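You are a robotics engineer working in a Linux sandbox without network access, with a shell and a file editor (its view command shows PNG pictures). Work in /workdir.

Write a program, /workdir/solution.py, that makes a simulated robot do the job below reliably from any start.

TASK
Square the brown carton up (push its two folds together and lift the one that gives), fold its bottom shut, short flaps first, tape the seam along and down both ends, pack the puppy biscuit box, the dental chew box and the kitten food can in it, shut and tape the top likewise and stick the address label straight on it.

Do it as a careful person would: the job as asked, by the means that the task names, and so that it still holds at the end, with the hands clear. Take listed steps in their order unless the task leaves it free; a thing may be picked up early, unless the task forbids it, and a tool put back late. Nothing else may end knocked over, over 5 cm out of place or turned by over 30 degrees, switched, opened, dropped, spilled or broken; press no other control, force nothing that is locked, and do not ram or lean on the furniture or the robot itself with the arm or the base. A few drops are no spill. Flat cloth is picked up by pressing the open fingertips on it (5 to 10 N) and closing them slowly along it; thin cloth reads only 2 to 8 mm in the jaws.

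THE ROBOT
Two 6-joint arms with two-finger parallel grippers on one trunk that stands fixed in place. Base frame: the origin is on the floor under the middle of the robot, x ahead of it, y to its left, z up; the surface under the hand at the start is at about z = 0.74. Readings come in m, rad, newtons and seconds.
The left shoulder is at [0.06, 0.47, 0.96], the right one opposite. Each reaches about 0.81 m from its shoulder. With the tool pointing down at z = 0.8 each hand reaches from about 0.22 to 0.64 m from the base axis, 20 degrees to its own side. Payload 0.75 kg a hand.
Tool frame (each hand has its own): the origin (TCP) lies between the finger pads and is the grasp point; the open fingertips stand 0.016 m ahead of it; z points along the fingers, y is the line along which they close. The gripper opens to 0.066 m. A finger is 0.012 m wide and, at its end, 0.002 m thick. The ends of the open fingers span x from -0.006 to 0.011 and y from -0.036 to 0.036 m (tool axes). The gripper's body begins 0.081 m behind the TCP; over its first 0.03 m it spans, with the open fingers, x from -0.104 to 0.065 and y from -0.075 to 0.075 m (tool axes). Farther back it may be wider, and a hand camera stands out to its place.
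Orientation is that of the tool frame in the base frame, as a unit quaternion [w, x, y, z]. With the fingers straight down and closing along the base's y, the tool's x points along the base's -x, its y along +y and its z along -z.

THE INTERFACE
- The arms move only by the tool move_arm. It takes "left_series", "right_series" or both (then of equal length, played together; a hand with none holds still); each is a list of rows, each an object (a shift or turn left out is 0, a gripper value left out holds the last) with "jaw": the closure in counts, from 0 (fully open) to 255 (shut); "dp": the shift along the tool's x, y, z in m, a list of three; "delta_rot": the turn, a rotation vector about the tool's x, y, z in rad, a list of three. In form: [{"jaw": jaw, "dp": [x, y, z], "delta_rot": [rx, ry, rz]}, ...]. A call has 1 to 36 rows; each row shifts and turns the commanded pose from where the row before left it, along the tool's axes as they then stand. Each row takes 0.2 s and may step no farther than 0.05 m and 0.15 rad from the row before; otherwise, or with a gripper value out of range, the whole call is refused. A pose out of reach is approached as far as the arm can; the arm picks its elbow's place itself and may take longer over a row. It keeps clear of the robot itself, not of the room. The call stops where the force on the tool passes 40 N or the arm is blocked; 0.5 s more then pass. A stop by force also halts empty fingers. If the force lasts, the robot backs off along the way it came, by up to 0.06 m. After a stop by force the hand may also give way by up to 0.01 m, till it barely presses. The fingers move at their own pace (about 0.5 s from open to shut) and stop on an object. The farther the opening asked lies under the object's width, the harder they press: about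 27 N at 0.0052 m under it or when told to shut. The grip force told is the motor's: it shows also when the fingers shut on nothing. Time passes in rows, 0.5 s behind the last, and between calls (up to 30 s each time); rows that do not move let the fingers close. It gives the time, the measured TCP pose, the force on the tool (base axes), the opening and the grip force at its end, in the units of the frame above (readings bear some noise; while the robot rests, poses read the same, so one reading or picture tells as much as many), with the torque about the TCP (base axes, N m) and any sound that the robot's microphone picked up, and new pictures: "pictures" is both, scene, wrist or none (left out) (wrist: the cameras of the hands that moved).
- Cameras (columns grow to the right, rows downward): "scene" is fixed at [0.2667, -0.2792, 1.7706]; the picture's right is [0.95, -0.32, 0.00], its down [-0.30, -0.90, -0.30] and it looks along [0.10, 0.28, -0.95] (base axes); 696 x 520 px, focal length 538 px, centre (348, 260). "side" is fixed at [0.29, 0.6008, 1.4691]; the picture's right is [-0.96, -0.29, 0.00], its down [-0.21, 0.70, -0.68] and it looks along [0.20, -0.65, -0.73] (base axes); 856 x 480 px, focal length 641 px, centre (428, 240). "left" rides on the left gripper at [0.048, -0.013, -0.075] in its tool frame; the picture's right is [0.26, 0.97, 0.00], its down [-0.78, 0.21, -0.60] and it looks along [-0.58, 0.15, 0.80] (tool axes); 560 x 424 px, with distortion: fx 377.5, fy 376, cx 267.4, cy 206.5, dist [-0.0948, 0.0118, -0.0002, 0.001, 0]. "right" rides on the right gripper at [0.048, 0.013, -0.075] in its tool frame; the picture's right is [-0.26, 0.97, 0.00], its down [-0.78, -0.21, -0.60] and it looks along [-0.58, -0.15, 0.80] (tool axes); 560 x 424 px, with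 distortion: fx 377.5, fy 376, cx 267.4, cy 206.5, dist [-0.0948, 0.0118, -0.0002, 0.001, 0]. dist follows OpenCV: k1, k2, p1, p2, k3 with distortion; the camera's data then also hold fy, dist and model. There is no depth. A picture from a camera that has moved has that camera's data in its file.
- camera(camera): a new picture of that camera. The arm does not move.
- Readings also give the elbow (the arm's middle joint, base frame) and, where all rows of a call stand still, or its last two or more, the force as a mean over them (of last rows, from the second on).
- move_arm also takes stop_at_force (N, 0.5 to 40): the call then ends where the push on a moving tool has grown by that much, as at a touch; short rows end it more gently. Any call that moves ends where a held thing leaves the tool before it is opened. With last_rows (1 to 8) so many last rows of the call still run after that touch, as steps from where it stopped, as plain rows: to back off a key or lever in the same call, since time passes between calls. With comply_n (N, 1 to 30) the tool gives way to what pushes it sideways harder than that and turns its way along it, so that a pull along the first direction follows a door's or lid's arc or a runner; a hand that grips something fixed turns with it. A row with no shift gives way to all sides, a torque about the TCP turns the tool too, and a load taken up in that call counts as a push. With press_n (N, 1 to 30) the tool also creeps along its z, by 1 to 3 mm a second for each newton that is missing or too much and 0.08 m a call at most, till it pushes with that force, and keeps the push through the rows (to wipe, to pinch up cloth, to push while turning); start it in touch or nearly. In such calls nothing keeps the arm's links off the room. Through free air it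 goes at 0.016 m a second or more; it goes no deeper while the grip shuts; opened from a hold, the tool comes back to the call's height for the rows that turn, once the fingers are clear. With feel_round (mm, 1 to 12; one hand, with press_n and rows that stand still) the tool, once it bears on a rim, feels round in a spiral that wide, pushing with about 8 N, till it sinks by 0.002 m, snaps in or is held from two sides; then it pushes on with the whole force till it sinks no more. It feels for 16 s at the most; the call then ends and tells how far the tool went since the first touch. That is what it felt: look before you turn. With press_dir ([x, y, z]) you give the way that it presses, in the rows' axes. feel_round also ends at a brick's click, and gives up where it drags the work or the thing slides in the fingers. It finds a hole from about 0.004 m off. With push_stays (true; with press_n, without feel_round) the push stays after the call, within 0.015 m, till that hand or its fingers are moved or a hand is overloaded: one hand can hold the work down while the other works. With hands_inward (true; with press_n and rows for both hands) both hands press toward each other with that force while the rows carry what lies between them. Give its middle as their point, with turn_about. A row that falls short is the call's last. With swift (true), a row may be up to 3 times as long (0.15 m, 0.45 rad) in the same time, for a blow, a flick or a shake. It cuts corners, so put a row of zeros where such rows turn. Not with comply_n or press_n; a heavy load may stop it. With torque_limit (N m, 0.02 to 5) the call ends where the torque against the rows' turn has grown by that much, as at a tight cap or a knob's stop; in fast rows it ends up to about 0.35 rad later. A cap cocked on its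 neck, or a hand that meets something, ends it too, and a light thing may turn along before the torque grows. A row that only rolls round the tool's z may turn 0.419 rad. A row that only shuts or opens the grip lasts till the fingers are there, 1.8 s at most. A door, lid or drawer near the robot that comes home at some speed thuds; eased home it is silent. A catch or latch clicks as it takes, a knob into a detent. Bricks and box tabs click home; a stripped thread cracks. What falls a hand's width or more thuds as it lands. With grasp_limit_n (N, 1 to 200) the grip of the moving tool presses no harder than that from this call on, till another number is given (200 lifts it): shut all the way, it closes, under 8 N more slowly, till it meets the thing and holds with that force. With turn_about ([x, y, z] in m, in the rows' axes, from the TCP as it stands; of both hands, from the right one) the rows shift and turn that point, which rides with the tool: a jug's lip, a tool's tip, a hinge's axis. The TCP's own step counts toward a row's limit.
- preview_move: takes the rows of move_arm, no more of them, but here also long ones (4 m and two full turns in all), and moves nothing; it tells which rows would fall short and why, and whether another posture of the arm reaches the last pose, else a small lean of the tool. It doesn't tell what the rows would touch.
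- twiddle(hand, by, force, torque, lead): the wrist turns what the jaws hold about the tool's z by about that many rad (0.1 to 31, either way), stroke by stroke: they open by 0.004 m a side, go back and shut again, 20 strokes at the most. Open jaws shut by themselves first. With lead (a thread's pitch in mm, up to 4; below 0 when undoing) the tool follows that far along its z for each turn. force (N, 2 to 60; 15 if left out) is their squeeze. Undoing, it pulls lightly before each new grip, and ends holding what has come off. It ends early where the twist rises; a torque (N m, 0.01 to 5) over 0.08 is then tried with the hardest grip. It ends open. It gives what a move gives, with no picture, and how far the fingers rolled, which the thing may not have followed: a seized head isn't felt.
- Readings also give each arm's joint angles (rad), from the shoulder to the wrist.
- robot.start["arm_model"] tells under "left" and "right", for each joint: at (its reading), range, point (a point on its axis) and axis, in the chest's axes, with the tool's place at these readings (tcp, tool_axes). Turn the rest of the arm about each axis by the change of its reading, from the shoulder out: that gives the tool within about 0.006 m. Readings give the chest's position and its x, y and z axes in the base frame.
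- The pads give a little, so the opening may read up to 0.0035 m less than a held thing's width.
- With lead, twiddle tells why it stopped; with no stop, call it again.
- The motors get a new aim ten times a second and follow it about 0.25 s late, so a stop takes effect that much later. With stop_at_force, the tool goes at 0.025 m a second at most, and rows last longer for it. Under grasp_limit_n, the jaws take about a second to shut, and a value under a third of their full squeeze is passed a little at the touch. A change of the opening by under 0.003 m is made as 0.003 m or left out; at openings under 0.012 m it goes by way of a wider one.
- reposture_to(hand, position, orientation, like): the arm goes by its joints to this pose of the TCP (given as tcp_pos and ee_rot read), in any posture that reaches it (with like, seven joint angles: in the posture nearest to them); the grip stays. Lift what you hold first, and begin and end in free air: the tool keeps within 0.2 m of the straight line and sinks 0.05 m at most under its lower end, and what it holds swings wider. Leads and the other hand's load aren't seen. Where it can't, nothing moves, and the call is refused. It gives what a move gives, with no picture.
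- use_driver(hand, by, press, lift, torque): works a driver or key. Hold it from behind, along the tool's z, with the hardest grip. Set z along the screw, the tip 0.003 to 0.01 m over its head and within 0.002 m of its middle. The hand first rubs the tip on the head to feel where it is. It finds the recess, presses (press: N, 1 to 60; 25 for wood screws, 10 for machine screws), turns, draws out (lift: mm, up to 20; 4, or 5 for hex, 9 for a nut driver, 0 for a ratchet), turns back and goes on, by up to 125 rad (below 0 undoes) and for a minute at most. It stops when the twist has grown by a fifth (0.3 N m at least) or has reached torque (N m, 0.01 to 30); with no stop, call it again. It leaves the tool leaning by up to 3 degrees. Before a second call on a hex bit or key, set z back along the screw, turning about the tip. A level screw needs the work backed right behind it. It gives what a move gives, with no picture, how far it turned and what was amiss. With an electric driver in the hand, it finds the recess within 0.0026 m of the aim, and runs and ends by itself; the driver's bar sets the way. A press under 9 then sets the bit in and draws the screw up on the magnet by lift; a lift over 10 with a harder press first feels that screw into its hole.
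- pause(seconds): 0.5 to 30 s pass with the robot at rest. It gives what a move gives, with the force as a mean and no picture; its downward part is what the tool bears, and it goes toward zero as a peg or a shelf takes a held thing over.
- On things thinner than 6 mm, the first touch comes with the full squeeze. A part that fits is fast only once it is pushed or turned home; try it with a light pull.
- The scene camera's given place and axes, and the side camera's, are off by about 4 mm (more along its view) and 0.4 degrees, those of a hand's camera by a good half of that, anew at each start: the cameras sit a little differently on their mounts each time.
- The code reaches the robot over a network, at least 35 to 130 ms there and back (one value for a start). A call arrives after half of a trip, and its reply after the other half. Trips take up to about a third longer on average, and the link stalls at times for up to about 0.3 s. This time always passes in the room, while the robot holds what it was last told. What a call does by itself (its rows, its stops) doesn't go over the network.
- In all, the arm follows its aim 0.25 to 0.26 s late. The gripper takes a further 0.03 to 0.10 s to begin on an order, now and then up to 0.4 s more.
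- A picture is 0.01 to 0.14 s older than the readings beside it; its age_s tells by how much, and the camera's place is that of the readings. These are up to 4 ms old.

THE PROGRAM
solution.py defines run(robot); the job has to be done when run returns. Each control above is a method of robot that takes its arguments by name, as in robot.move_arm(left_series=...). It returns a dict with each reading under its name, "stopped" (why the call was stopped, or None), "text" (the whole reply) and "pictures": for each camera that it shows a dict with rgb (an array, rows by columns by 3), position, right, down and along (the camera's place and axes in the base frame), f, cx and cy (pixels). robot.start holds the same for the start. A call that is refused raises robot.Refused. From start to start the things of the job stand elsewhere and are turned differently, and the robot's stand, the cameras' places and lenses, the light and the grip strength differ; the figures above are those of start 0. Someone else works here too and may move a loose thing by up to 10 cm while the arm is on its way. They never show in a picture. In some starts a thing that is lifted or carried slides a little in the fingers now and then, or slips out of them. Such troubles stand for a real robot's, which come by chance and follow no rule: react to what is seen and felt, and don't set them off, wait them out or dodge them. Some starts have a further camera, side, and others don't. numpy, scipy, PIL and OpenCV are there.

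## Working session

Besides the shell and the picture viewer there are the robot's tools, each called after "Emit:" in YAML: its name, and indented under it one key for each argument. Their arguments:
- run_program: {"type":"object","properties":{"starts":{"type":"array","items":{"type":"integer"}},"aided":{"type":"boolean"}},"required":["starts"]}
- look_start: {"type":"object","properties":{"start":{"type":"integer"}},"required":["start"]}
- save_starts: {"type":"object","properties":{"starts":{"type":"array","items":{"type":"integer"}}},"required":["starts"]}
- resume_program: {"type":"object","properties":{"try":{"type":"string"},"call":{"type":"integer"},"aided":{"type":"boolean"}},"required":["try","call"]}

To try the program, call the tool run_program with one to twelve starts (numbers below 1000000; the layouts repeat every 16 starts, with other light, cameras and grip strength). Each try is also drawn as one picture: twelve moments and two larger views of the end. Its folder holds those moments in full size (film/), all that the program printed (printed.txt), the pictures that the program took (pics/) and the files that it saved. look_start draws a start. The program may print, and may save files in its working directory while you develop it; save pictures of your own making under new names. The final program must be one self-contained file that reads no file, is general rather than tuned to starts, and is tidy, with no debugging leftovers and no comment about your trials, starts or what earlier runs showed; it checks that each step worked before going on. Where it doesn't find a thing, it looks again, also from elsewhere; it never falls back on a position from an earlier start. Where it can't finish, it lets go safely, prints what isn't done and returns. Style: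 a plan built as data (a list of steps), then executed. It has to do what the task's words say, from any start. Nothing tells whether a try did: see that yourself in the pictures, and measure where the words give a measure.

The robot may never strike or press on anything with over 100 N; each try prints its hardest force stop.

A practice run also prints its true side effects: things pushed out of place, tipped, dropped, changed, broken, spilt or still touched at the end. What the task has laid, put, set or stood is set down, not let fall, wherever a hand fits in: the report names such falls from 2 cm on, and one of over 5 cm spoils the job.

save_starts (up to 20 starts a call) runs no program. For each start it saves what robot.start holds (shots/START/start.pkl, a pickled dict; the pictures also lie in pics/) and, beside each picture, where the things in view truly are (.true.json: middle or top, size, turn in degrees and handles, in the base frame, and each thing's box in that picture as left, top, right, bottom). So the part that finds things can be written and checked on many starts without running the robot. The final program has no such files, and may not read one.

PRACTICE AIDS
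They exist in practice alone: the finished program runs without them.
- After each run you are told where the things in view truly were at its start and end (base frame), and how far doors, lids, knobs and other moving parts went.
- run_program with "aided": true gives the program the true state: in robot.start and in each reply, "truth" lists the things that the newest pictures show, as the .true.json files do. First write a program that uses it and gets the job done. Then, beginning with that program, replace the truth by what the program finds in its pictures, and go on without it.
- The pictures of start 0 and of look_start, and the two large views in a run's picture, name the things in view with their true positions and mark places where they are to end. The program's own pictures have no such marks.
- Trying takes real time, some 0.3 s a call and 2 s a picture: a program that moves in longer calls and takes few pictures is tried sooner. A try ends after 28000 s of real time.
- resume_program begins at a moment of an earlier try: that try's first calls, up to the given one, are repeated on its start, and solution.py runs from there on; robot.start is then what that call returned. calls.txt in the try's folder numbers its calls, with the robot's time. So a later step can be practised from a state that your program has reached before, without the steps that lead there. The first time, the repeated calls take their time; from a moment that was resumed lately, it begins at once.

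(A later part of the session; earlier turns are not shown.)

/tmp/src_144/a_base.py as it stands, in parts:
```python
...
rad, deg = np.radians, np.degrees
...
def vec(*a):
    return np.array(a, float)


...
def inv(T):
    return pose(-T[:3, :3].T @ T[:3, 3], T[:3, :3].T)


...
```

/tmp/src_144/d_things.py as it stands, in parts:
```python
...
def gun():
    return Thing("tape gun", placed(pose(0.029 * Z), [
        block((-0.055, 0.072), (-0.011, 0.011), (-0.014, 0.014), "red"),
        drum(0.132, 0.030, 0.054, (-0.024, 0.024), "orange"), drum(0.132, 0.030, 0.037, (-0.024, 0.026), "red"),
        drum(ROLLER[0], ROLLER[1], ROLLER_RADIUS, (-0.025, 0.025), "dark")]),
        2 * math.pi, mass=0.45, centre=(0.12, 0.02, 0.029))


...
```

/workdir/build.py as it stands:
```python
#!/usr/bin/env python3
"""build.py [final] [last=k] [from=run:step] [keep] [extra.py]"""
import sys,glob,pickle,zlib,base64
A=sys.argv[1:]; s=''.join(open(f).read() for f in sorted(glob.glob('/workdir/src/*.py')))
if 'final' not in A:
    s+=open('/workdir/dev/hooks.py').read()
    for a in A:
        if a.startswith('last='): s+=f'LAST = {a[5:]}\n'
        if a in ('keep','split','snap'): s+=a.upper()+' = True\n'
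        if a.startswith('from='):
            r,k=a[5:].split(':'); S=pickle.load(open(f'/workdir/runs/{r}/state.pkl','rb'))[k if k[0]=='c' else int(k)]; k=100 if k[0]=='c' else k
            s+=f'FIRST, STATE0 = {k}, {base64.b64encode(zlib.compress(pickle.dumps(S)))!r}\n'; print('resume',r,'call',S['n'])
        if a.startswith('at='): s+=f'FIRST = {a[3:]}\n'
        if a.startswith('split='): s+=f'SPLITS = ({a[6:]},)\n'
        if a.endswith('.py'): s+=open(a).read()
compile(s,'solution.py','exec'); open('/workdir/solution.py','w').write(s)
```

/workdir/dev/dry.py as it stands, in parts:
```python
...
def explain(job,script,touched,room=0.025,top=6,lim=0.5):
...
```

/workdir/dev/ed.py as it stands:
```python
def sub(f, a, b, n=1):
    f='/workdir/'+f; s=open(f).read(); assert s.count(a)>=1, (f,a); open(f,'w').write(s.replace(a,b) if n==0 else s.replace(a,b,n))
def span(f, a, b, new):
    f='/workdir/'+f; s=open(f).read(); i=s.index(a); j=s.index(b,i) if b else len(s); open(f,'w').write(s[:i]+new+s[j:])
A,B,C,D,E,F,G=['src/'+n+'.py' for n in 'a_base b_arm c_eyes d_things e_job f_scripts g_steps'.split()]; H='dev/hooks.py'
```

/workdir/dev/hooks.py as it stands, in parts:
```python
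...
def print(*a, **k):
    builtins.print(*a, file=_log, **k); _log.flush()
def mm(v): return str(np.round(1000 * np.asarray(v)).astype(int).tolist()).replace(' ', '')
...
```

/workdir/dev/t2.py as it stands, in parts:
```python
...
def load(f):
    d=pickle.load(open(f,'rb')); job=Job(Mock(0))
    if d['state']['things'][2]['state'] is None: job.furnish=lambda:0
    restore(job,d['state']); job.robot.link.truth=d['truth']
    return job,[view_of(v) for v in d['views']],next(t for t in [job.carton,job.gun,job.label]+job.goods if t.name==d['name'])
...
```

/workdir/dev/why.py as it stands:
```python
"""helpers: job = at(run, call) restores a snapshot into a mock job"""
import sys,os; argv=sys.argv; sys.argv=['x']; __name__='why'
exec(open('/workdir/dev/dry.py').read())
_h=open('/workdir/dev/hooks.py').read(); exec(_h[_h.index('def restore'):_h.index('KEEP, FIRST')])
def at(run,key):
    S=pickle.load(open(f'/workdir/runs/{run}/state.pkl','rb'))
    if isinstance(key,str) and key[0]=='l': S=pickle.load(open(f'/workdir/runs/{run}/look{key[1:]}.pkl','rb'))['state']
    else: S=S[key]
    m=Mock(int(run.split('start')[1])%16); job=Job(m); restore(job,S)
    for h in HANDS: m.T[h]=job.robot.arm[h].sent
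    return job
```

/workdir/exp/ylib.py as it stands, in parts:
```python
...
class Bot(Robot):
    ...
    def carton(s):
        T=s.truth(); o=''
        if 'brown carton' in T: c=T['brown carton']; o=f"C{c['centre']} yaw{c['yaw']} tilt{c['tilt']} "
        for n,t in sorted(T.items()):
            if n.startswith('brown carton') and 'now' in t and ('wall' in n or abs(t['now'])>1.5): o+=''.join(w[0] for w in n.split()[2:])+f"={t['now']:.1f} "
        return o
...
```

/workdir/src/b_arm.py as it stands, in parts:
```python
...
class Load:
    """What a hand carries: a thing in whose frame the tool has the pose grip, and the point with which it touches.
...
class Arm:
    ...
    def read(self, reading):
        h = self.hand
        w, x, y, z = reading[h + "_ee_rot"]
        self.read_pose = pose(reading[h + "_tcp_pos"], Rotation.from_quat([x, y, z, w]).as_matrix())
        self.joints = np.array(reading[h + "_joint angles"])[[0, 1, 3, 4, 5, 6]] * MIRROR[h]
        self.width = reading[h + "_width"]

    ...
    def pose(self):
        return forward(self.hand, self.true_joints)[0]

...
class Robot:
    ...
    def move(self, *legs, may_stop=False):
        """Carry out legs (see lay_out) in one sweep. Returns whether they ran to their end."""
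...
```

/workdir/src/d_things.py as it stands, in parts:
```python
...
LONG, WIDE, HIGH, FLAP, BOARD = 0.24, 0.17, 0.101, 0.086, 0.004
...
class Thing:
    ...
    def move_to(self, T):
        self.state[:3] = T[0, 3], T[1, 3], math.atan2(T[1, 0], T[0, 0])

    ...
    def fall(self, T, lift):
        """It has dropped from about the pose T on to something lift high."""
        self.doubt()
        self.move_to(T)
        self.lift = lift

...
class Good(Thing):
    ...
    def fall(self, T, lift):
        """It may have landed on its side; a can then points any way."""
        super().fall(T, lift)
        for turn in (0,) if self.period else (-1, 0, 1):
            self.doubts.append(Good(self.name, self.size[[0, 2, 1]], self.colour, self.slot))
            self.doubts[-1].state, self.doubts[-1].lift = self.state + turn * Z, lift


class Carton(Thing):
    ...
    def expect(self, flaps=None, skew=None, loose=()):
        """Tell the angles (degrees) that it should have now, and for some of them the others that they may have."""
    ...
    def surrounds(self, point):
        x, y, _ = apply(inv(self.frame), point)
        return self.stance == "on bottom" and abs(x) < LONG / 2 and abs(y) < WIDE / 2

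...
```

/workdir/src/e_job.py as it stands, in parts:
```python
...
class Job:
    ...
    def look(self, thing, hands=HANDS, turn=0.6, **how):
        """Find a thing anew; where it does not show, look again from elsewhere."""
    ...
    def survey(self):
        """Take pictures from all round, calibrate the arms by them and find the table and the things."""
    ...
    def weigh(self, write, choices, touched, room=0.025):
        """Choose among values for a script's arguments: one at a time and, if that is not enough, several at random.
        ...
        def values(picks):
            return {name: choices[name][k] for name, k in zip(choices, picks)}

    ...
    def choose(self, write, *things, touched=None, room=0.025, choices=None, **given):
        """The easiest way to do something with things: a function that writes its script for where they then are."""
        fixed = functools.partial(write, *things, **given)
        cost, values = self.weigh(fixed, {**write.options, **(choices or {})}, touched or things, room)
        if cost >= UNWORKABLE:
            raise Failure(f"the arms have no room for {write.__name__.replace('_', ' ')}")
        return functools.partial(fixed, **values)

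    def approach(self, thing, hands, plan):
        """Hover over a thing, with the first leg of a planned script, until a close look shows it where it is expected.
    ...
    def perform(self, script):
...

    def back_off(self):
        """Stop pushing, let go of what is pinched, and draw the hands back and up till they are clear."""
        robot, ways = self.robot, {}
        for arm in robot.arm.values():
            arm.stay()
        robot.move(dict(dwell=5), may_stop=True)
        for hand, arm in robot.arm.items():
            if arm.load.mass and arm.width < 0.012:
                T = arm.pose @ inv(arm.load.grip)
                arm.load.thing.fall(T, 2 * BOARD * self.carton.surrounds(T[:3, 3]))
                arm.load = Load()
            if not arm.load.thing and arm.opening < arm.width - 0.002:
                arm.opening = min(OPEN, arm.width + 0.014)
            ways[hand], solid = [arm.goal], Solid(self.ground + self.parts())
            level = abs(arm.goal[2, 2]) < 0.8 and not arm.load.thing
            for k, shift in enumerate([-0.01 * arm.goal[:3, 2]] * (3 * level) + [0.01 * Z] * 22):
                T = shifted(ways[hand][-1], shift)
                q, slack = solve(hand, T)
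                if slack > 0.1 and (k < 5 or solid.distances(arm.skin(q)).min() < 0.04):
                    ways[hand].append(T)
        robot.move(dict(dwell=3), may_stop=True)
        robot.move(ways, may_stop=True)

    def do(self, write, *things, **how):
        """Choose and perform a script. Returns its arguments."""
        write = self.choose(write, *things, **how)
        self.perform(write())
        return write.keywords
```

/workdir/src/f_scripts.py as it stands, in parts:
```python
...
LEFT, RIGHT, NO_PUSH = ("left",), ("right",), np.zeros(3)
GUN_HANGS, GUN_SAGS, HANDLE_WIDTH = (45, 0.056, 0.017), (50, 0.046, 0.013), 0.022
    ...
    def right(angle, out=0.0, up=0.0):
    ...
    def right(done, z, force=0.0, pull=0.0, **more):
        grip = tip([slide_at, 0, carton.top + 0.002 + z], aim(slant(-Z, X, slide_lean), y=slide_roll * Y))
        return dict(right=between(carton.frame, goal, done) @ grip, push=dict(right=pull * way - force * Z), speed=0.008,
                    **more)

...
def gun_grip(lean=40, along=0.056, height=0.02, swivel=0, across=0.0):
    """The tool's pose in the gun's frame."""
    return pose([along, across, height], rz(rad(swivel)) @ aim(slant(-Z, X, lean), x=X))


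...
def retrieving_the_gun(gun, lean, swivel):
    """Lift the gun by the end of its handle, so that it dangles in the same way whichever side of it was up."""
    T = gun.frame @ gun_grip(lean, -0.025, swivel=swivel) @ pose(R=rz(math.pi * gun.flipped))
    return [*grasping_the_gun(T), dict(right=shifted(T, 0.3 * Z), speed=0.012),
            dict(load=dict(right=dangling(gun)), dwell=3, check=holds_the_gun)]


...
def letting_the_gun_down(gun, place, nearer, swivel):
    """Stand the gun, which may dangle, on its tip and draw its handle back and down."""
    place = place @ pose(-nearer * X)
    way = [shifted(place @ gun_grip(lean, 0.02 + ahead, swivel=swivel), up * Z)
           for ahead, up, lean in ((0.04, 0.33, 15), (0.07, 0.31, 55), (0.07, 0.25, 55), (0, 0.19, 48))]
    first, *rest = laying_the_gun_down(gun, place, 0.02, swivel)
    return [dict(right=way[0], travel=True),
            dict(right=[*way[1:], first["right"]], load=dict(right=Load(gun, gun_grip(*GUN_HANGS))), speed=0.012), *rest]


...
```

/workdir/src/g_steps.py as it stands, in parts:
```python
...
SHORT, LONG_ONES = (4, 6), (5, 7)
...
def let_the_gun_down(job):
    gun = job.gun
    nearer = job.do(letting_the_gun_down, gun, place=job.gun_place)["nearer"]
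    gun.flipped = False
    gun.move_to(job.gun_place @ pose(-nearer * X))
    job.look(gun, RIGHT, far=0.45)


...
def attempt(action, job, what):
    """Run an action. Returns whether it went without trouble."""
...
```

```bash
cd /workdir; cut -c1-190 runs/145_start305/log.txt | head -90
```

```text
   g[467] goal[228,16,177] m[2,-1,1] true[135,-2,-96] off[0,0,0] p0 F[-2,-2,-1] w24 lm[1,0,1] 
   g[468] goal[228,16,177] m[2,-1,1] true[137,-2,-97] off[0,0,0] p0 F[-2,-1,-2] w24 lm[2,0,1] 
   TXT 469 stopped in row 6 (right hand): the held thing left the tool; the commanded pose is now the measured one
   .[469] l[302,-83,883] m[0,0,0] F[0,1,1] w66 r[620,-217,1072] m[0,0,0] F[-3,0,-1] w0 C[358,-213,792] y156 t90 wall=89 bb=90 bt=55 fb=90 ft=59 lb=90 lt=88 rb=90 rt=88  snap
  see[471] brown carton q0.65/1 [394,-125] [-23,90,90,57,90,89] err[2,8,1] 1.0 | C[358,-213,792] y156 t90 wall=89 bb=90 bt=55 fb=90 ft=59 lb=90 lt=88 rb=90 rt=88 
  plan letting_the_gun_down 0.0 
   .[475] r[415,-533,798] m[5,2,4] F[0,0,2] w0 C[358,-213,792] y156 t90 wall=89 bb=90 bt=53 fb=90 ft=56 lb=90 lt=88 rt=88  
   .[476] r[415,-533,760] m[2,2,1] F[-1,1,2] w0 C[358,-213,792] y156 t90 wall=89 bb=90 bt=53 fb=90 ft=56 lb=90 lt=88 rt=88  
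   .[477] r[415,-533,748] m[0,1,-1] F[-2,-1,2] w0 C[358,-213,792] y156 t90 wall=89 bb=90 bt=53 fb=90 ft=56 lb=90 lt=88 rt=88  
   .[478] r[415,-533,748] m[0,2,-2] F[-1,1,1] w46 C[358,-213,792] y156 t90 wall=89 bb=90 bt=53 fb=90 ft=56 lb=90 lt=88 rt=88  
   .[479] r[415,-533,878] m[1,2,3] F[0,0,-1] w66 C[358,-213,792] y156 t90 wall=89 bb=90 bt=53 fb=90 ft=56 lb=90 lt=88 rt=88  
  see[483] tape gun q0.32/5 NOT FOUND C[358,-213,792] y156 t90 wall=89 bb=90 bt=53 fb=90 ft=56 lb=90 lt=88 rt=88 
  see[487] tape gun q0.29/5 NOT FOUND C[358,-213,792] y156 t90 wall=89 bt=53 fb=90 ft=56 lb=90 lt=88 rt=88 
  see[491] tape gun q0.27/5 NOT FOUND C[358,-213,792] y156 t90 wall=89 bt=53 fb=90 ft=56 lb=90 lt=88 rt=88 
Trouble, trying to recover: the tape gun is not to be seen.
   .[492]  C[358,-213,792] y156 t90 wall=89 bt=53 fb=90 ft=55 lb=90 rt=88  
   .[493]  C[358,-213,792] y156 t90 wall=89 bt=53 fb=90 ft=55 lb=90 rt=88  
   .[494] l[283,-76,929] m[2,-1,15] F[1,-1,-1] w66 r[403,-445,1145] m[1,1,-1] F[-2,0,-3] w66 C[358,-213,792] y156 t90 wall=89 bt=53 fb=90 ft=53 lb=90 rt=88  
  see[496] brown carton q0.81/1 [395,-126] [-23,90,90,55,90,54] err[3,6,1] 0.8 | C[358,-213,792] y156 t90 wall=89 bt=53 fb=90 ft=53 lb=90 rt=88 
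  see[502] brown carton q0.68/1 [394,-128] [-23,90,90,56,90,55] err[2,4,1] 0.9 | C[358,-213,792] y156 t90 wall=89 bt=53 fb=90 ft=53 lb=90 lt=88 rb=90 rt=88 
STEP 12 tape the top [502] t=1023.5
  plan scripts 0.5 hold_roll:-1 hold_pitch:38 hold_swivel:-15 last_lead:62 rise:0.09 change:0.0
  plan taking_the_gun 0.0 swivel:5
  see[504] tape gun q0.00/5 NOT FOUND C[358,-213,792] y156 t90 wall=89 bt=53 ft=53 lb=90 lt=88 rb=90 rt=88 
  see[508] tape gun q0.09/5 NOT FOUND C[358,-213,792] y156 t90 wall=89 bt=53 ft=53 lb=90 lt=88 rb=90 rt=88 
  see[512] tape gun q0.32/5 NOT FOUND C[358,-213,792] y156 t90 wall=89 bt=53 ft=53 lb=90 lt=88 rb=90 rt=88 
  see[516] tape gun q0.27/5 NOT FOUND C[358,-213,792] y156 t90 wall=89 bt=53 ft=53 lb=90 lt=88 rb=90 rt=88 
Trouble, trying to tape the top: the tape gun is not to be seen.
   .[517]  C[358,-213,792] y156 t90 wall=89 bt=53 ft=53 lb=90 lt=88 rb=90 rt=88  
   .[518]  C[358,-213,792] y156 t90 wall=89 bt=53 ft=53 lb=90 lt=88 rb=90 rt=88  
   .[519] l[323,11,1069] m[0,0,-1] F[-4,4,-2] w66 r[401,-445,1145] m[1,1,-1] F[-2,0,-2] w66 C[358,-213,792] y156 t90 wall=89 bt=53 ft=53 lb=90 lt=88 rb=90 rt=88  
  see[521] brown carton q0.81/1 [395,-126] [-23,90,90,55,90,54] err[3,7,1] 1.0 | C[358,-213,792] y156 t90 wall=89 bt=53 ft=53 lb=90 lt=88 rb=90 rt=88 
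  see[526] brown carton q0.69/1 [394,-128] [-23,90,90,56,90,55] err[2,5,1] 1.1 | C[358,-213,792] y156 t90 wall=89 bt=53 ft=53 lb=90 lt=88 rb=90 rt=88 
  CHECK FAILED
  plan scripts 0.5 hold_roll:-1 hold_pitch:38 hold_swivel:-15 last_lead:62 rise:0.09 change:0.0
  plan taking_the_gun 0.0 swivel:5
   MOVED [527] red tape gun [668,-440,768]->[665,-454,768]
  see[528] tape gun q0.18/5 NOT FOUND C[358,-213,792] y156 t90 wall=89 bt=53 ft=53 lb=90 lt=88 rb=90 rt=88 
  see[532] tape gun q0.08/5 NOT FOUND C[358,-213,792] y156 t90 wall=89 bt=53 ft=53 lb=90 lt=88 rb=90 rt=88 
  see[536] tape gun q0.31/5 NOT FOUND C[358,-213,792] y156 t90 wall=89 bt=53 ft=53 lb=90 lt=88 rb=90 rt=88 
  see[540] tape gun q0.07/5 NOT FOUND C[358,-213,792] y156 t90 wall=89 bt=53 ft=53 lb=90 lt=88 rb=90 rt=88 
Trouble, trying to tape the top: the tape gun is not to be seen.
   .[541]  C[358,-213,792] y156 t90 wall=89 bt=53 ft=53 lb=90 lt=88 rb=90 rt=88  
   .[542]  C[358,-213,792] y156 t90 wall=89 bt=53 ft=53 lb=90 lt=88 rb=90 rt=88  
   .[543] l[320,11,1047] m[0,1,-3] F[-3,5,-3] w66 r[401,-446,1144] m[0,0,0] F[-2,0,-2] w66 C[358,-213,792] y156 t90 wall=89 bt=53 ft=53 lb=90 lt=88 rb=90 rt=88  
  see[545] brown carton q0.81/1 [395,-125] [-23,90,90,55,90,54] err[3,7,1] 1.2 | C[358,-213,792] y156 t90 wall=89 bt=53 ft=53 lb=90 lt=88 rb=90 rt=88 
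  see[550] brown carton q0.69/1 [394,-128] [-23,90,90,56,90,55] err[2,4,1] 1.0 | C[358,-213,792] y156 t90 wall=89 bt=53 ft=53 lb=90 lt=88 rb=90 rt=88 
  CHECK FAILED
  plan scripts 0.5 hold_roll:-1 hold_pitch:38 hold_swivel:-15 last_lead:62 rise:0.09 change:0.0
  plan taking_the_gun 0.0 swivel:5
   MOVED [551] red tape gun [665,-454,768]->[662,-466,768]
  see[552] tape gun q0.00/5 NOT FOUND C[358,-213,792] y156 t90 wall=89 bt=53 ft=53 lb=90 lt=88 rb=90 rt=88 
  see[556] tape gun q0.34/5 NOT FOUND C[358,-213,792] y156 t90 wall=89 bt=53 ft=53 lb=90 lt=88 rb=90 rt=88 
  see[560] tape gun q0.31/5 NOT FOUND C[358,-213,792] y156 t90 wall=89 bt=53 ft=53 lb=90 lt=88 rb=90 rt=88 
  see[564] tape gun q0.24/5 NOT FOUND C[358,-213,792] y156 t90 wall=89 bt=53 ft=53 lb=90 lt=88 rb=90 rt=88 
Trouble, trying to tape the top: the tape gun is not to be seen.
   .[565]  C[358,-213,792] y156 t90 wall=89 bt=53 ft=53 lb=90 lt=88 rb=90 rt=88  
   .[566]  C[358,-213,792] y156 t90 wall=89 bt=53 ft=53 lb=90 lt=88 rb=90 rt=88  
   .[567] l[320,10,1055] m[-1,1,-1] F[-2,4,-3] w66 r[401,-447,1146] m[0,0,0] F[-2,0,-3] w66 C[358,-213,792] y156 t90 wall=89 bt=53 ft=53 lb=90 lt=88 rb=90 rt=88  
  see[569] brown carton q0.80/1 [395,-126] [-23,90,90,55,90,54] err[3,7,1] 1.2 | C[358,-213,792] y156 t90 wall=89 bt=53 ft=53 lb=90 lt=88 rb=90 rt=88 
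  see[574] brown carton q0.68/1 [394,-128] [-23,90,90,56,90,55] err[2,4,1] 0.9 | C[358,-213,792] y156 t90 wall=89 bt=53 ft=53 lb=90 lt=88 rb=90 rt=88 
  CHECK FAILED
  plan scripts 0.5 hold_roll:-1 hold_pitch:38 hold_swivel:-15 last_lead:62 rise:0.09 change:0.0
  plan taking_the_gun 0.0 swivel:5
  see[576] tape gun q0.00/5 NOT FOUND C[358,-213,792] y156 t90 wall=89 bt=53 ft=53 lb=90 lt=88 rb=90 rt=88 
  see[580] tape gun q0.32/5 NOT FOUND C[358,-213,792] y156 t90 wall=89 bt=53 ft=53 lb=90 lt=88 rb=90 rt=88 
  see[584] tape gun q0.30/5 NOT FOUND C[358,-213,792] y156 t90 wall=89 bt=53 ft=53 lb=90 lt=88 rb=90 rt=88 
  see[588] tape gun q0.21/5 NOT FOUND C[358,-213,792] y156 t90 wall=89 bt=53 ft=53 lb=90 lt=88 rb=90 rt=88 
Trouble, trying to tape the top: the tape gun is not to be seen.
   .[589]  C[358,-213,792] y156 t90 wall=89 bt=53 ft=53 lb=90 lt=88 rb=90 rt=88  
   .[590]  C[358,-213,792] y156 t90 wall=89 bt=53 ft=53 lb=90 lt=88 rb=90 rt=88  
   .[591] l[322,11,1056] m[0,1,0] F[-4,5,-2] w66 r[403,-447,1146] m[1,0,0] F[-2,0,-3] w66 C[358,-213,792] y156 t90 wall=89 bt=53 ft=53 lb=90 lt=88 rb=90 rt=88  
  see[593] brown carton q0.81/1 [395,-126] [-23,90,90,55,90,54] err[3,7,1] 1.0 | C[358,-213,792] y156 t90 wall=89 bt=53 ft=53 lb=90 lt=88 rb=90 rt=88 
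  see[598] brown carton q0.69/1 [394,-129] [-23,90,90,55,90,55] err[2,4,1] 1.1 | C[358,-213,792] y156 t90 wall=89 bt=53 ft=53 lb=90 lt=88 rb=90 rt=88 
  CHECK FAILED
NOT DONE tape the top
END [598] t=1126.0
```

View /workdir/runs/145_start305/film.png

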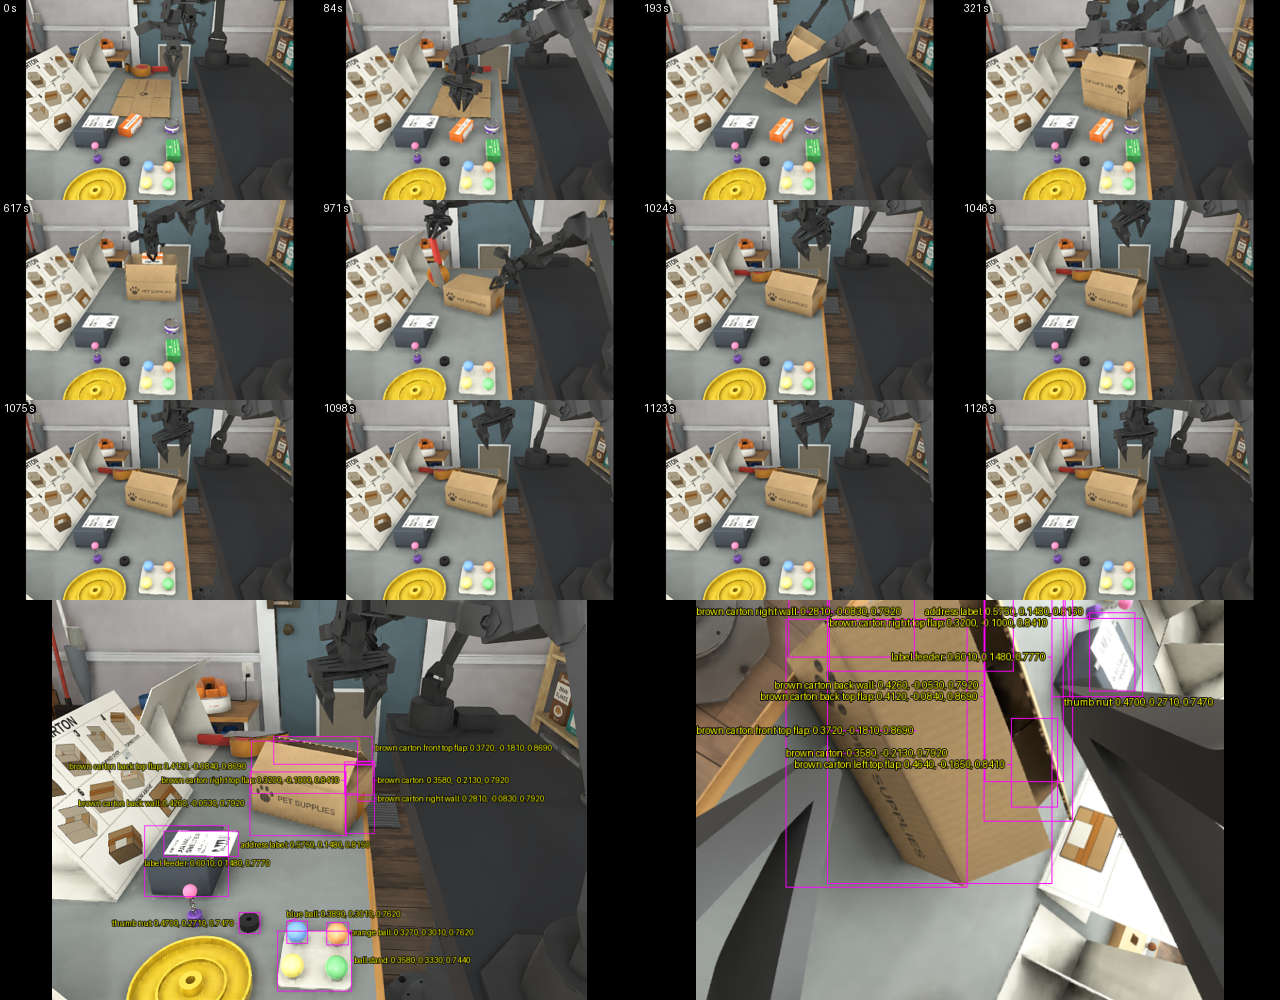

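```bash
cd /workdir; cat > /tmp/e4.py <<'EOF'
import sys; sys.path.insert(0,'dev')
from ed import *
sub(E,'''    def back_off(self):''','''    def note_falls(self):
        for arm in self.robot.arm.values():
            if arm.load.mass and arm.width < 0.012:
                T = arm.pose @ inv(arm.load.grip)
                arm.load.thing.fall(T, 2 * BOARD * self.carton.surrounds(T[:3, 3]))
                arm.load = Load()

    def back_off(self):''')
sub(E,'''        for hand, arm in robot.arm.items():
            if arm.load.mass and arm.width < 0.012:
                T = arm.pose @ inv(arm.load.grip)
                arm.load.thing.fall(T, 2 * BOARD * self.carton.surrounds(T[:3, 3]))
                arm.load = Load()
''','''        self.note_falls()
        for hand, arm in robot.arm.items():
''')
sub(E,'''        robot.move(ways, may_stop=True)
''','''        robot.move(ways, may_stop=True)
        self.note_falls()
''')
sub(F,'''    return [dict(right=way[0], travel=True),
''','''    return [dict(right=way[0], travel=True, check=holds_the_gun),
''')
sub(G,'''    gun.flipped = False
    gun.move_to(job.gun_place @ pose(-nearer * X))
    job.look(gun, RIGHT, far=0.45)
''','''    gun.fall(job.gun_place @ pose(-nearer * X), 0)
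    job.look(gun, RIGHT, turn=4, far=0.45)
''')
EOF
python3 /tmp/e4.py; grep -n "def move" -A 42 src/b_arm.py; cat > dev/x2.py <<'EOF'
def experiment(job):
    job.gun.fall(job.robot.right.pose @ inv(gun_grip(*GUN_SAGS)), 0)
    job.carton.expect(loose=[(k, (52, 90)) for k in LONG_ONES])
    for _ in range(3):
        if attempt(recover, job, 'recover'): break
EOF
python3 - <<'EOF'
exec(open('/workdir/dev/why.py').read())
job=at('144_start305','c487')
print(job.gun.state, job.robot.right.load.thing)
g=job.gun; g.flipped=True; g.state=vec(0.523,-0.437,rad(-42))
w=functools.partial(retrieving_the_gun,g)
c,v=job.weigh(w,retrieving_the_gun.options,(g,)); print(c,v,explain(job,w(**v),(g,)))
for x,y,yaw in [(0.4,-0.5,10),(0.45,-0.45,60),(0.45,-0.4,-60),(0.5,-0.5,120),(0.55,-0.5,180),(0.5,-0.35,-90),(0.5,-0.35,-130),(0.35,-0.45,-20)]:
  for fl in (0,1):
    g.flipped=bool(fl); g.state=vec(x,y,rad(yaw))
    c,v=job.weigh(w,retrieving_the_gun.options,(g,)); print((x,y,yaw,fl),round(c,1),v,explain(job,w(**v),(g,),top=3))
EOF
```

```text
302:    def move(self, *legs, may_stop=False):
303-        """Carry out legs (see lay_out) in one sweep. Returns whether they ran to their end."""
304-        stations = {hand: [(arm.goal, arm.push, arm.opening)] for hand, arm in self.arm.items()}
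305-        for leg in legs:
306-            lay_out(stations, **leg)
307-        commands, ends = zip(*(self.arm[hand].follow(stations[hand][1:]) for hand in HANDS))
308-        stopped = self.play(commands)
309-        for (hand, arm), end in zip(self.arm.items(), ends):
310-            if not stopped:
311-                arm.goal, arm.q, arm.way, arm.push = end
312-                continue
313-            arm.sent, arm.anchored = arm.read_pose, False
314-            if any(hand in leg or hand in leg.get("push", ()) for leg in legs):
315-                arm.stay()
316-        if stopped and not may_stop:
317-            raise Failure(f"a move was stopped ({stopped})")
318-        return not stopped
319-
320-    def play(self, commands):
321-        """Send both hands' commanded poses and openings as rows. Returns why they were stopped, or None."""
322-        rows = [[(arm.sent, arm.opening) for arm in self.arm.values()]]
323-        for row in zip(*commands):
324-            pairs = [(A, B, opening) for (A, _), (B, opening) in zip(rows[-1], row)]
325-            pieces = math.ceil(max(max(d / 0.049, a / 0.148, 1) for d, a in [gap(A, B) for A, B, _ in pairs]))
326-            rows += [[(between(A, B, (k + 1) / pieces), opening) for A, B, opening in pairs] for k in range(pieces)]
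327-        for first in range(0, len(rows) - 1, 36):
328-            series = {}
329-            for arm, own in zip(self.arm.values(), zip(*rows[first:first + 37])):
330-                steps = [(inv(A) @ B, opening) for (A, _), (B, opening) in zip(own, own[1:])]
331-                series[arm.hand + "_series"] = [
332-                    {"jaw": round(255 * (1 - opening / OPEN)), "dp": D[:3, 3].round(7).tolist(),
333-                     "delta_rot": rotvec(D[:3, :3]).round(7).tolist()} for D, opening in steps]
334-                arm.sent, arm.opening = own[-1]
335-            reading = self.call("move_arm", grasp_limit_n=self.grip_limit, **series)
336-            if reading["stopped"] or "approached as far" in reading["text"]:
337-                return reading["stopped"] or "out of reach"
338-        return None
339-
340-    def anchor(self, hand):
341-        """In free air: go to the goal by the joints, after which the commanded pose is known exactly."""
342-        arm = self.arm[hand]
343-        arm.push, arm.anchored = np.zeros(3), True
344-        arm.sent = arm.lead(arm.q, arm.way, arm.push)
[ 0.411 -0.555  0.226] None
0.0 {'lean': 40, 'swivel': 0}  /6
(0.4, -0.5, 10, 0) 0.0 {'lean': 40, 'swivel': 0}  /6
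(0.4, -0.5, 10, 1) 0.1 {'lean': 0, 'swivel': 0}  /6
(0.45, -0.45, 60, 0) 0.0 {'lean': 40, 'swivel': 0}  /6
(0.45, -0.45, 60, 1) 0.0 {'lean': 40, 'swivel': 0}  /6
(0.45, -0.4, -60, 0) 0.0 {'lean': 20, 'swivel': 0}  /6
(0.45, -0.4, -60, 1) 0.0 {'lean': 20, 'swivel': 0}  /6
(0.5, -0.5, 120, 0) 0.0 {'lean': 20, 'swivel': 0}  /6
(0.5, -0.5, 120, 1) 0.0 {'lean': 20, 'swivel': 0}  /6
(0.55, -0.5, 180, 0) 0.1 {'lean': 0, 'swivel': 0}  /6
(0.55, -0.5, 180, 1) 0.1 {'lean': -20, 'swivel': 10}  /6
(0.5, -0.35, -90, 0) 0.3 {'lean': -20, 'swivel': 10} r-body-brown c 0.006@2(2-2) /6
(0.5, -0.35, -90, 1) 0.1 {'lean': 0, 'swivel': 0}  /6
(0.5, -0.35, -130, 0) 0.1 {'lean': -20, 'swivel': 0}  /6
(0.5, -0.35, -130, 1) 0.1 {'lean': -20, 'swivel': 0}  /6
(0.35, -0.45, -20, 0) 0.1 {'lean': 0, 'swivel': 0}  /6
(0.35, -0.45, -20, 1) 0.1 {'lean': 0, 'swivel': 0}  /6
```

```bash
cd /workdir; ./build.py from=144_start305:c487 at=12 last=12 dev/x2.py
```

```text
resume 144_start305 call 487
```

Emit:
resume_program:
  try: "144_start305"
  call: 487
  aided: true

```text
start 305: the program ran to its end; ended at 1138 s after 117 calls; force stops 0; side effects: wj gun on the floor; picture: runs/146_start305/film.png
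truly, at the start (base frame, m): brown carton middle [0.46, -0.113, 0.742], turned -90.0 degrees; puppy biscuit box middle [0.481, 0.086, 0.759], turned 70.0 degrees; brown carton inside top [0.415, -0.113, 0.828], turned -90.0 degrees; dental chew box middle [0.313, 0.223, 0.756], turned 93.0 degrees; kitten food can middle [0.317, 0.087, 0.759], turned 77.0 degrees; address label middle [0.575, 0.148, 0.815], turned -90.0 degrees; orange ball middle [0.327, 0.301, 0.762], turned -90.0 degrees; blue ball middle [0.389, 0.301, 0.762], turned -90.0 degrees; thumb nut middle [0.47, 0.271, 0.747], turned -90.0 degrees; ball stand middle [0.358, 0.333, 0.744], turned -90.0 degrees; green ball middle [0.327, 0.363, 0.762], turned -90.0 degrees; brown carton left bottom flap middle [0.37, -0.077, 0.749], turned to 0.0 degrees (shut 90.0, open 0.0); yellow ball middle [0.389, 0.363, 0.762], turned -90.0 degrees; brown carton front bottom flap middle [0.366, -0.113, 0.742], turned to 0.0 degrees (shut 90.0, open 0.0); pompom teaser middle [0.56, 0.267, 0.778], turned -90.0 degrees; brown carton back bottom flap middle [0.366, -0.282, 0.752], turned to 0.0 degrees (shut 90.0, open 0.0)
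truly, at the end (base frame, m): brown carton middle [0.35, -0.218, 0.792], turned 152.0 degrees; address label middle [0.575, 0.148, 0.815], turned -90.0 degrees; brown carton front top flap middle [0.366, -0.188, 0.87], turned to 51.1 degrees (shut 90.0, open 0.0); brown carton left top flap middle [0.459, -0.177, 0.841], turned to 88.1 degrees (shut 90.0, open 0.0); brown carton left wall middle [0.497, -0.196, 0.792], turned to 89.0 degrees (shut 90.0, open 0.0)
truly, parts that move: brown carton left bottom flap turns from 90 (shut) to 0 (open) degrees: 0 at the start, 0 to 0 on the way, 0 at the end; brown carton front bottom flap turns from 90 (shut) to 0 (open) degrees: 0 at the start, 0 to 90 on the way, 90 at the end; brown carton back bottom flap turns from 90 (shut) to 0 (open) degrees: 0 at the start, 0 to 0 on the way, 0 at the end; brown carton right top flap turns from 90 (shut) to 0 (open) degrees: 90 at the start, 88 to 90 on the way, 88 at the end; brown carton right wall turns from 90 (shut) to 0 (open) degrees: 89 at the start, 89 to 89 on the way, 89 at the end; brown carton back top flap turns from 90 (shut) to 0 (open) degrees: 90.3 at the start, 48.8 to 90.3 on the way, 48.8 at the end; brown carton front top flap turns from 90 (shut) to 0 (open) degrees: 90.3 at the start, 51.1 to 90.3 on the way, 51.1 at the end; brown carton back wall turns from 90 (shut) to 0 (open) degrees: 91 at the start, 91 to 91 on the way, 91 at the end
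```

```bash
cd /workdir; cut -c1-170 runs/146_start305/log.txt | sed -E 's/C\[.*(rt|ft)=[0-9]+//' | head -64
```

```text
   .[488]    
   .[489]    
   .[490] l[262,-70,994] m[0,0,22] F[1,0,-2] w66 r[427,-539,977] m[-8,-2,-18] F[0,0,-2] w36   thud
  see[492] brown carton q0.81/1 [391,-137] [-27,90,90,54,90,54] err[2,3,1] 1.0 |  
  see[497] tape gun q0.19/15 NOT FOUND  
  see[501] tape gun q0.30/15 NOT FOUND  
  see[505] tape gun q0.29/12 NOT FOUND  
Trouble, trying to recover: the tape gun is not to be seen.
   .[506]    
   .[507]    
   .[508] l[241,-61,1061] m[0,5,21] F[0,1,-2] w66 r[411,-469,1144] m[-1,1,-2] F[-2,0,-2] w66   
  see[510] brown carton q0.82/1 [392,-134] [-27,90,90,52,90,53] err[3,7,1] 1.2 |  
  see[514] tape gun q0.16/15 NOT FOUND  
  see[518] tape gun q0.23/15 NOT FOUND  
  see[522] tape gun q0.28/14 NOT FOUND  
Trouble, trying to recover: the tape gun is not to be seen.
   .[523]    
   .[524]    
   .[525] l[219,-46,1126] m[-3,5,16] F[0,4,-2] w66 r[411,-469,1147] m[0,1,-1] F[-2,0,-3] w66   
  see[527] brown carton q0.82/1 [392,-134] [-27,90,90,52,90,53] err[3,6,1] 1.2 |  
  see[531] tape gun q0.18/15 NOT FOUND  
  see[535] tape gun q0.18/15 NOT FOUND  
  see[539] tape gun q0.23/14 NOT FOUND  
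Trouble, trying to recover: the tape gun is not to be seen.
STEP 12 tape the top [539] t=1065.0
  plan scripts 0.4 hold_roll:-1 hold_pitch:38 hold_swivel:-15 last_lead:62 rise:0.09 change:0.0
  plan taking_the_gun 0.0 
  see[541] tape gun q0.42/15 NOT FOUND  
  see[545] tape gun q0.15/15 NOT FOUND  
  see[549] tape gun q0.36/15 NOT FOUND  
  see[553] tape gun q0.25/15 NOT FOUND  
Trouble, trying to tape the top: the tape gun is not to be seen.
   .[554]    
   .[555]    
   .[556] l[195,-31,1182] m[-2,9,17] F[1,4,-2] w66 r[412,-467,1145] m[0,2,-1] F[-3,1,-2] w66   
  see[558] brown carton q0.82/1 [392,-134] [-27,90,90,52,90,53] err[2,6,1] 1.2 |  
  see[562] tape gun q0.24/15 NOT FOUND  
  see[566] tape gun q0.25/15 NOT FOUND  
  see[570] tape gun q0.29/14 NOT FOUND  
Trouble, trying to recover: the tape gun is not to be seen.
   .[571]    
   .[572]    
   .[573] l[171,-10,1237] m[-5,9,14] F[0,4,-3] w66 r[408,-469,1145] m[-1,1,-2] F[-2,1,-2] w66  lt=88  
  see[575] brown carton q0.82/1 [392,-134] [-27,90,90,52,90,53] err[3,7,1] 1.2 |  lt=88 
  see[579] tape gun q0.18/15 NOT FOUND  lt=88 
  see[583] tape gun q0.24/15 NOT FOUND C[350,-218,792] y152 t90 
  see[587] tape gun q0.24/13 NOT FOUND  lt=88 
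Trouble, trying to recover: the tape gun is not to be seen.
   .[588]   lt=88  
   .[589]   lt=88  
   .[590] l[146,12,1290] m[-4,11,13] F[1,3,-6] w66 r[411,-469,1146] m[0,1,-2] F[-3,1,-2] w66  lt=88  
  see[592] brown carton q0.82/1 [392,-134] [-27,90,90,52,90,53] err[3,7,1] 1.2 |  lt=88 
  see[596] tape gun q0.16/15 NOT FOUND  lt=88 
  see[600] tape gun q0.22/15 NOT FOUND C[350,-218,792] y152 t90 
  see[604] tape gun q0.33/15 NOT FOUND  lt=88 
Trouble, trying to recover: the tape gun is not to be seen.
NOT DONE tape the top
END [604] t=1137.3
```

View /workdir/runs/146_start305/film.png

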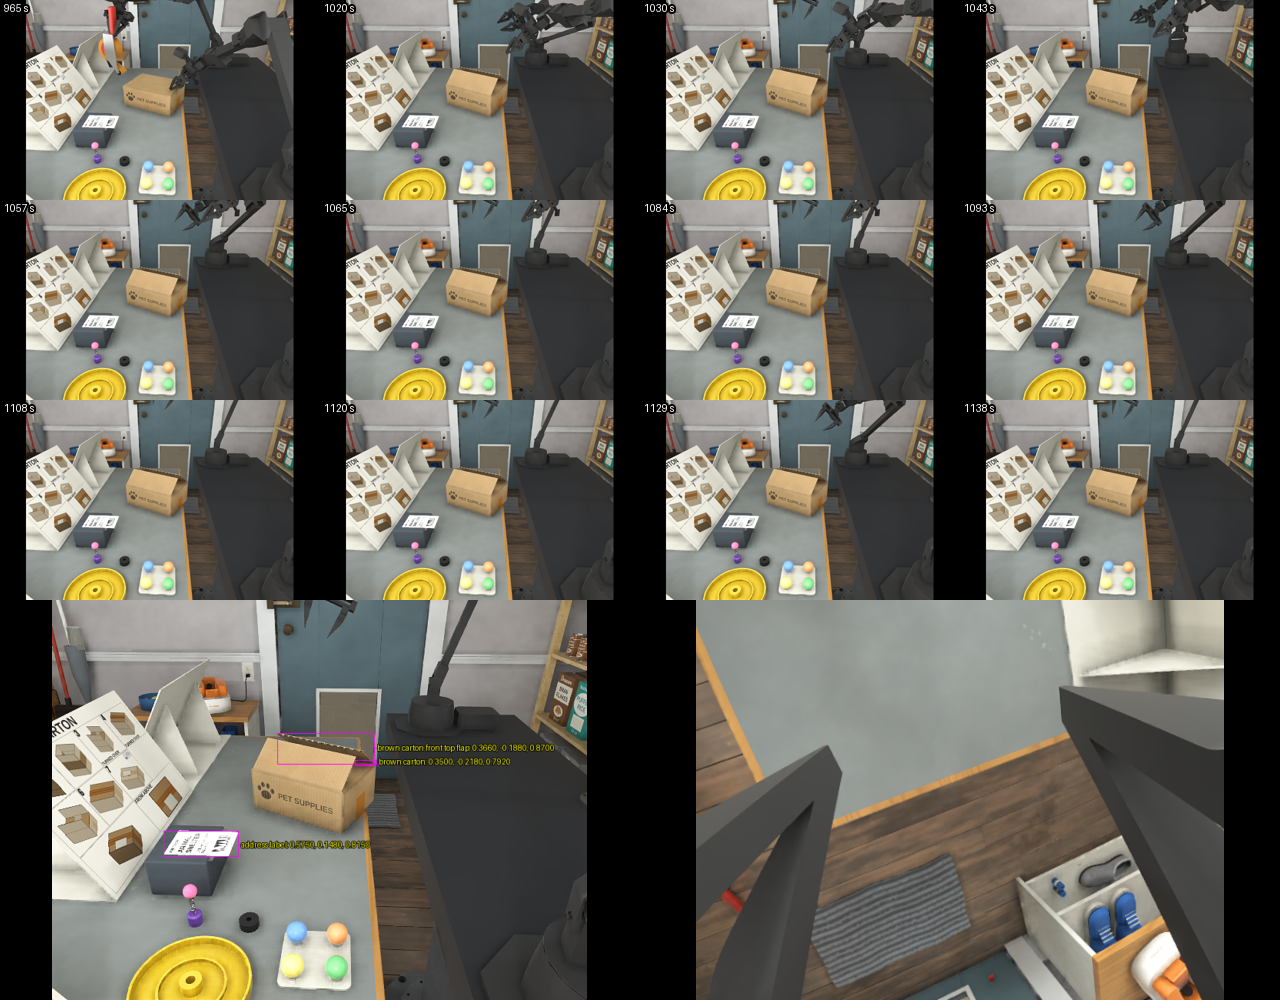

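```bash
cd /workdir; cat > dev/x3.py <<'EOF'
def experiment(job):
    if job.edge is None: job.survey()
    gun = job.gun
    job.look(gun, RIGHT)
    gun.flipped = True
    w = job.choose(retrieving_the_gun, gun); s = w(); gun.flipped = False
    job.perform(s)
    attempt(let_the_gun_down, job, 'flip'); print('flipped', gun.flipped)
    for _ in range(3):
        if attempt(recover, job, 'recover'): break
    print('flipped', gun.flipped, mm(job.gun_place[:3, 3]))
    job.perform(job.approach(gun, RIGHT, lambda: job.choose(taking_the_gun, gun))()[1:])
    job.do(showing_the_gun, job.carton.at(0.4, -0.15, rad(-20)), gun) if 0 else job.robot.move(dict(right=0.1 * Z))
    for _ in range(3):
        if attempt(recover, job, 'recover'): break
    print('flipped', gun.flipped, mm(job.gun_place[:3, 3]))
EOF
./build.py at=50 dev/x3.py
```

```text
(no output)
```

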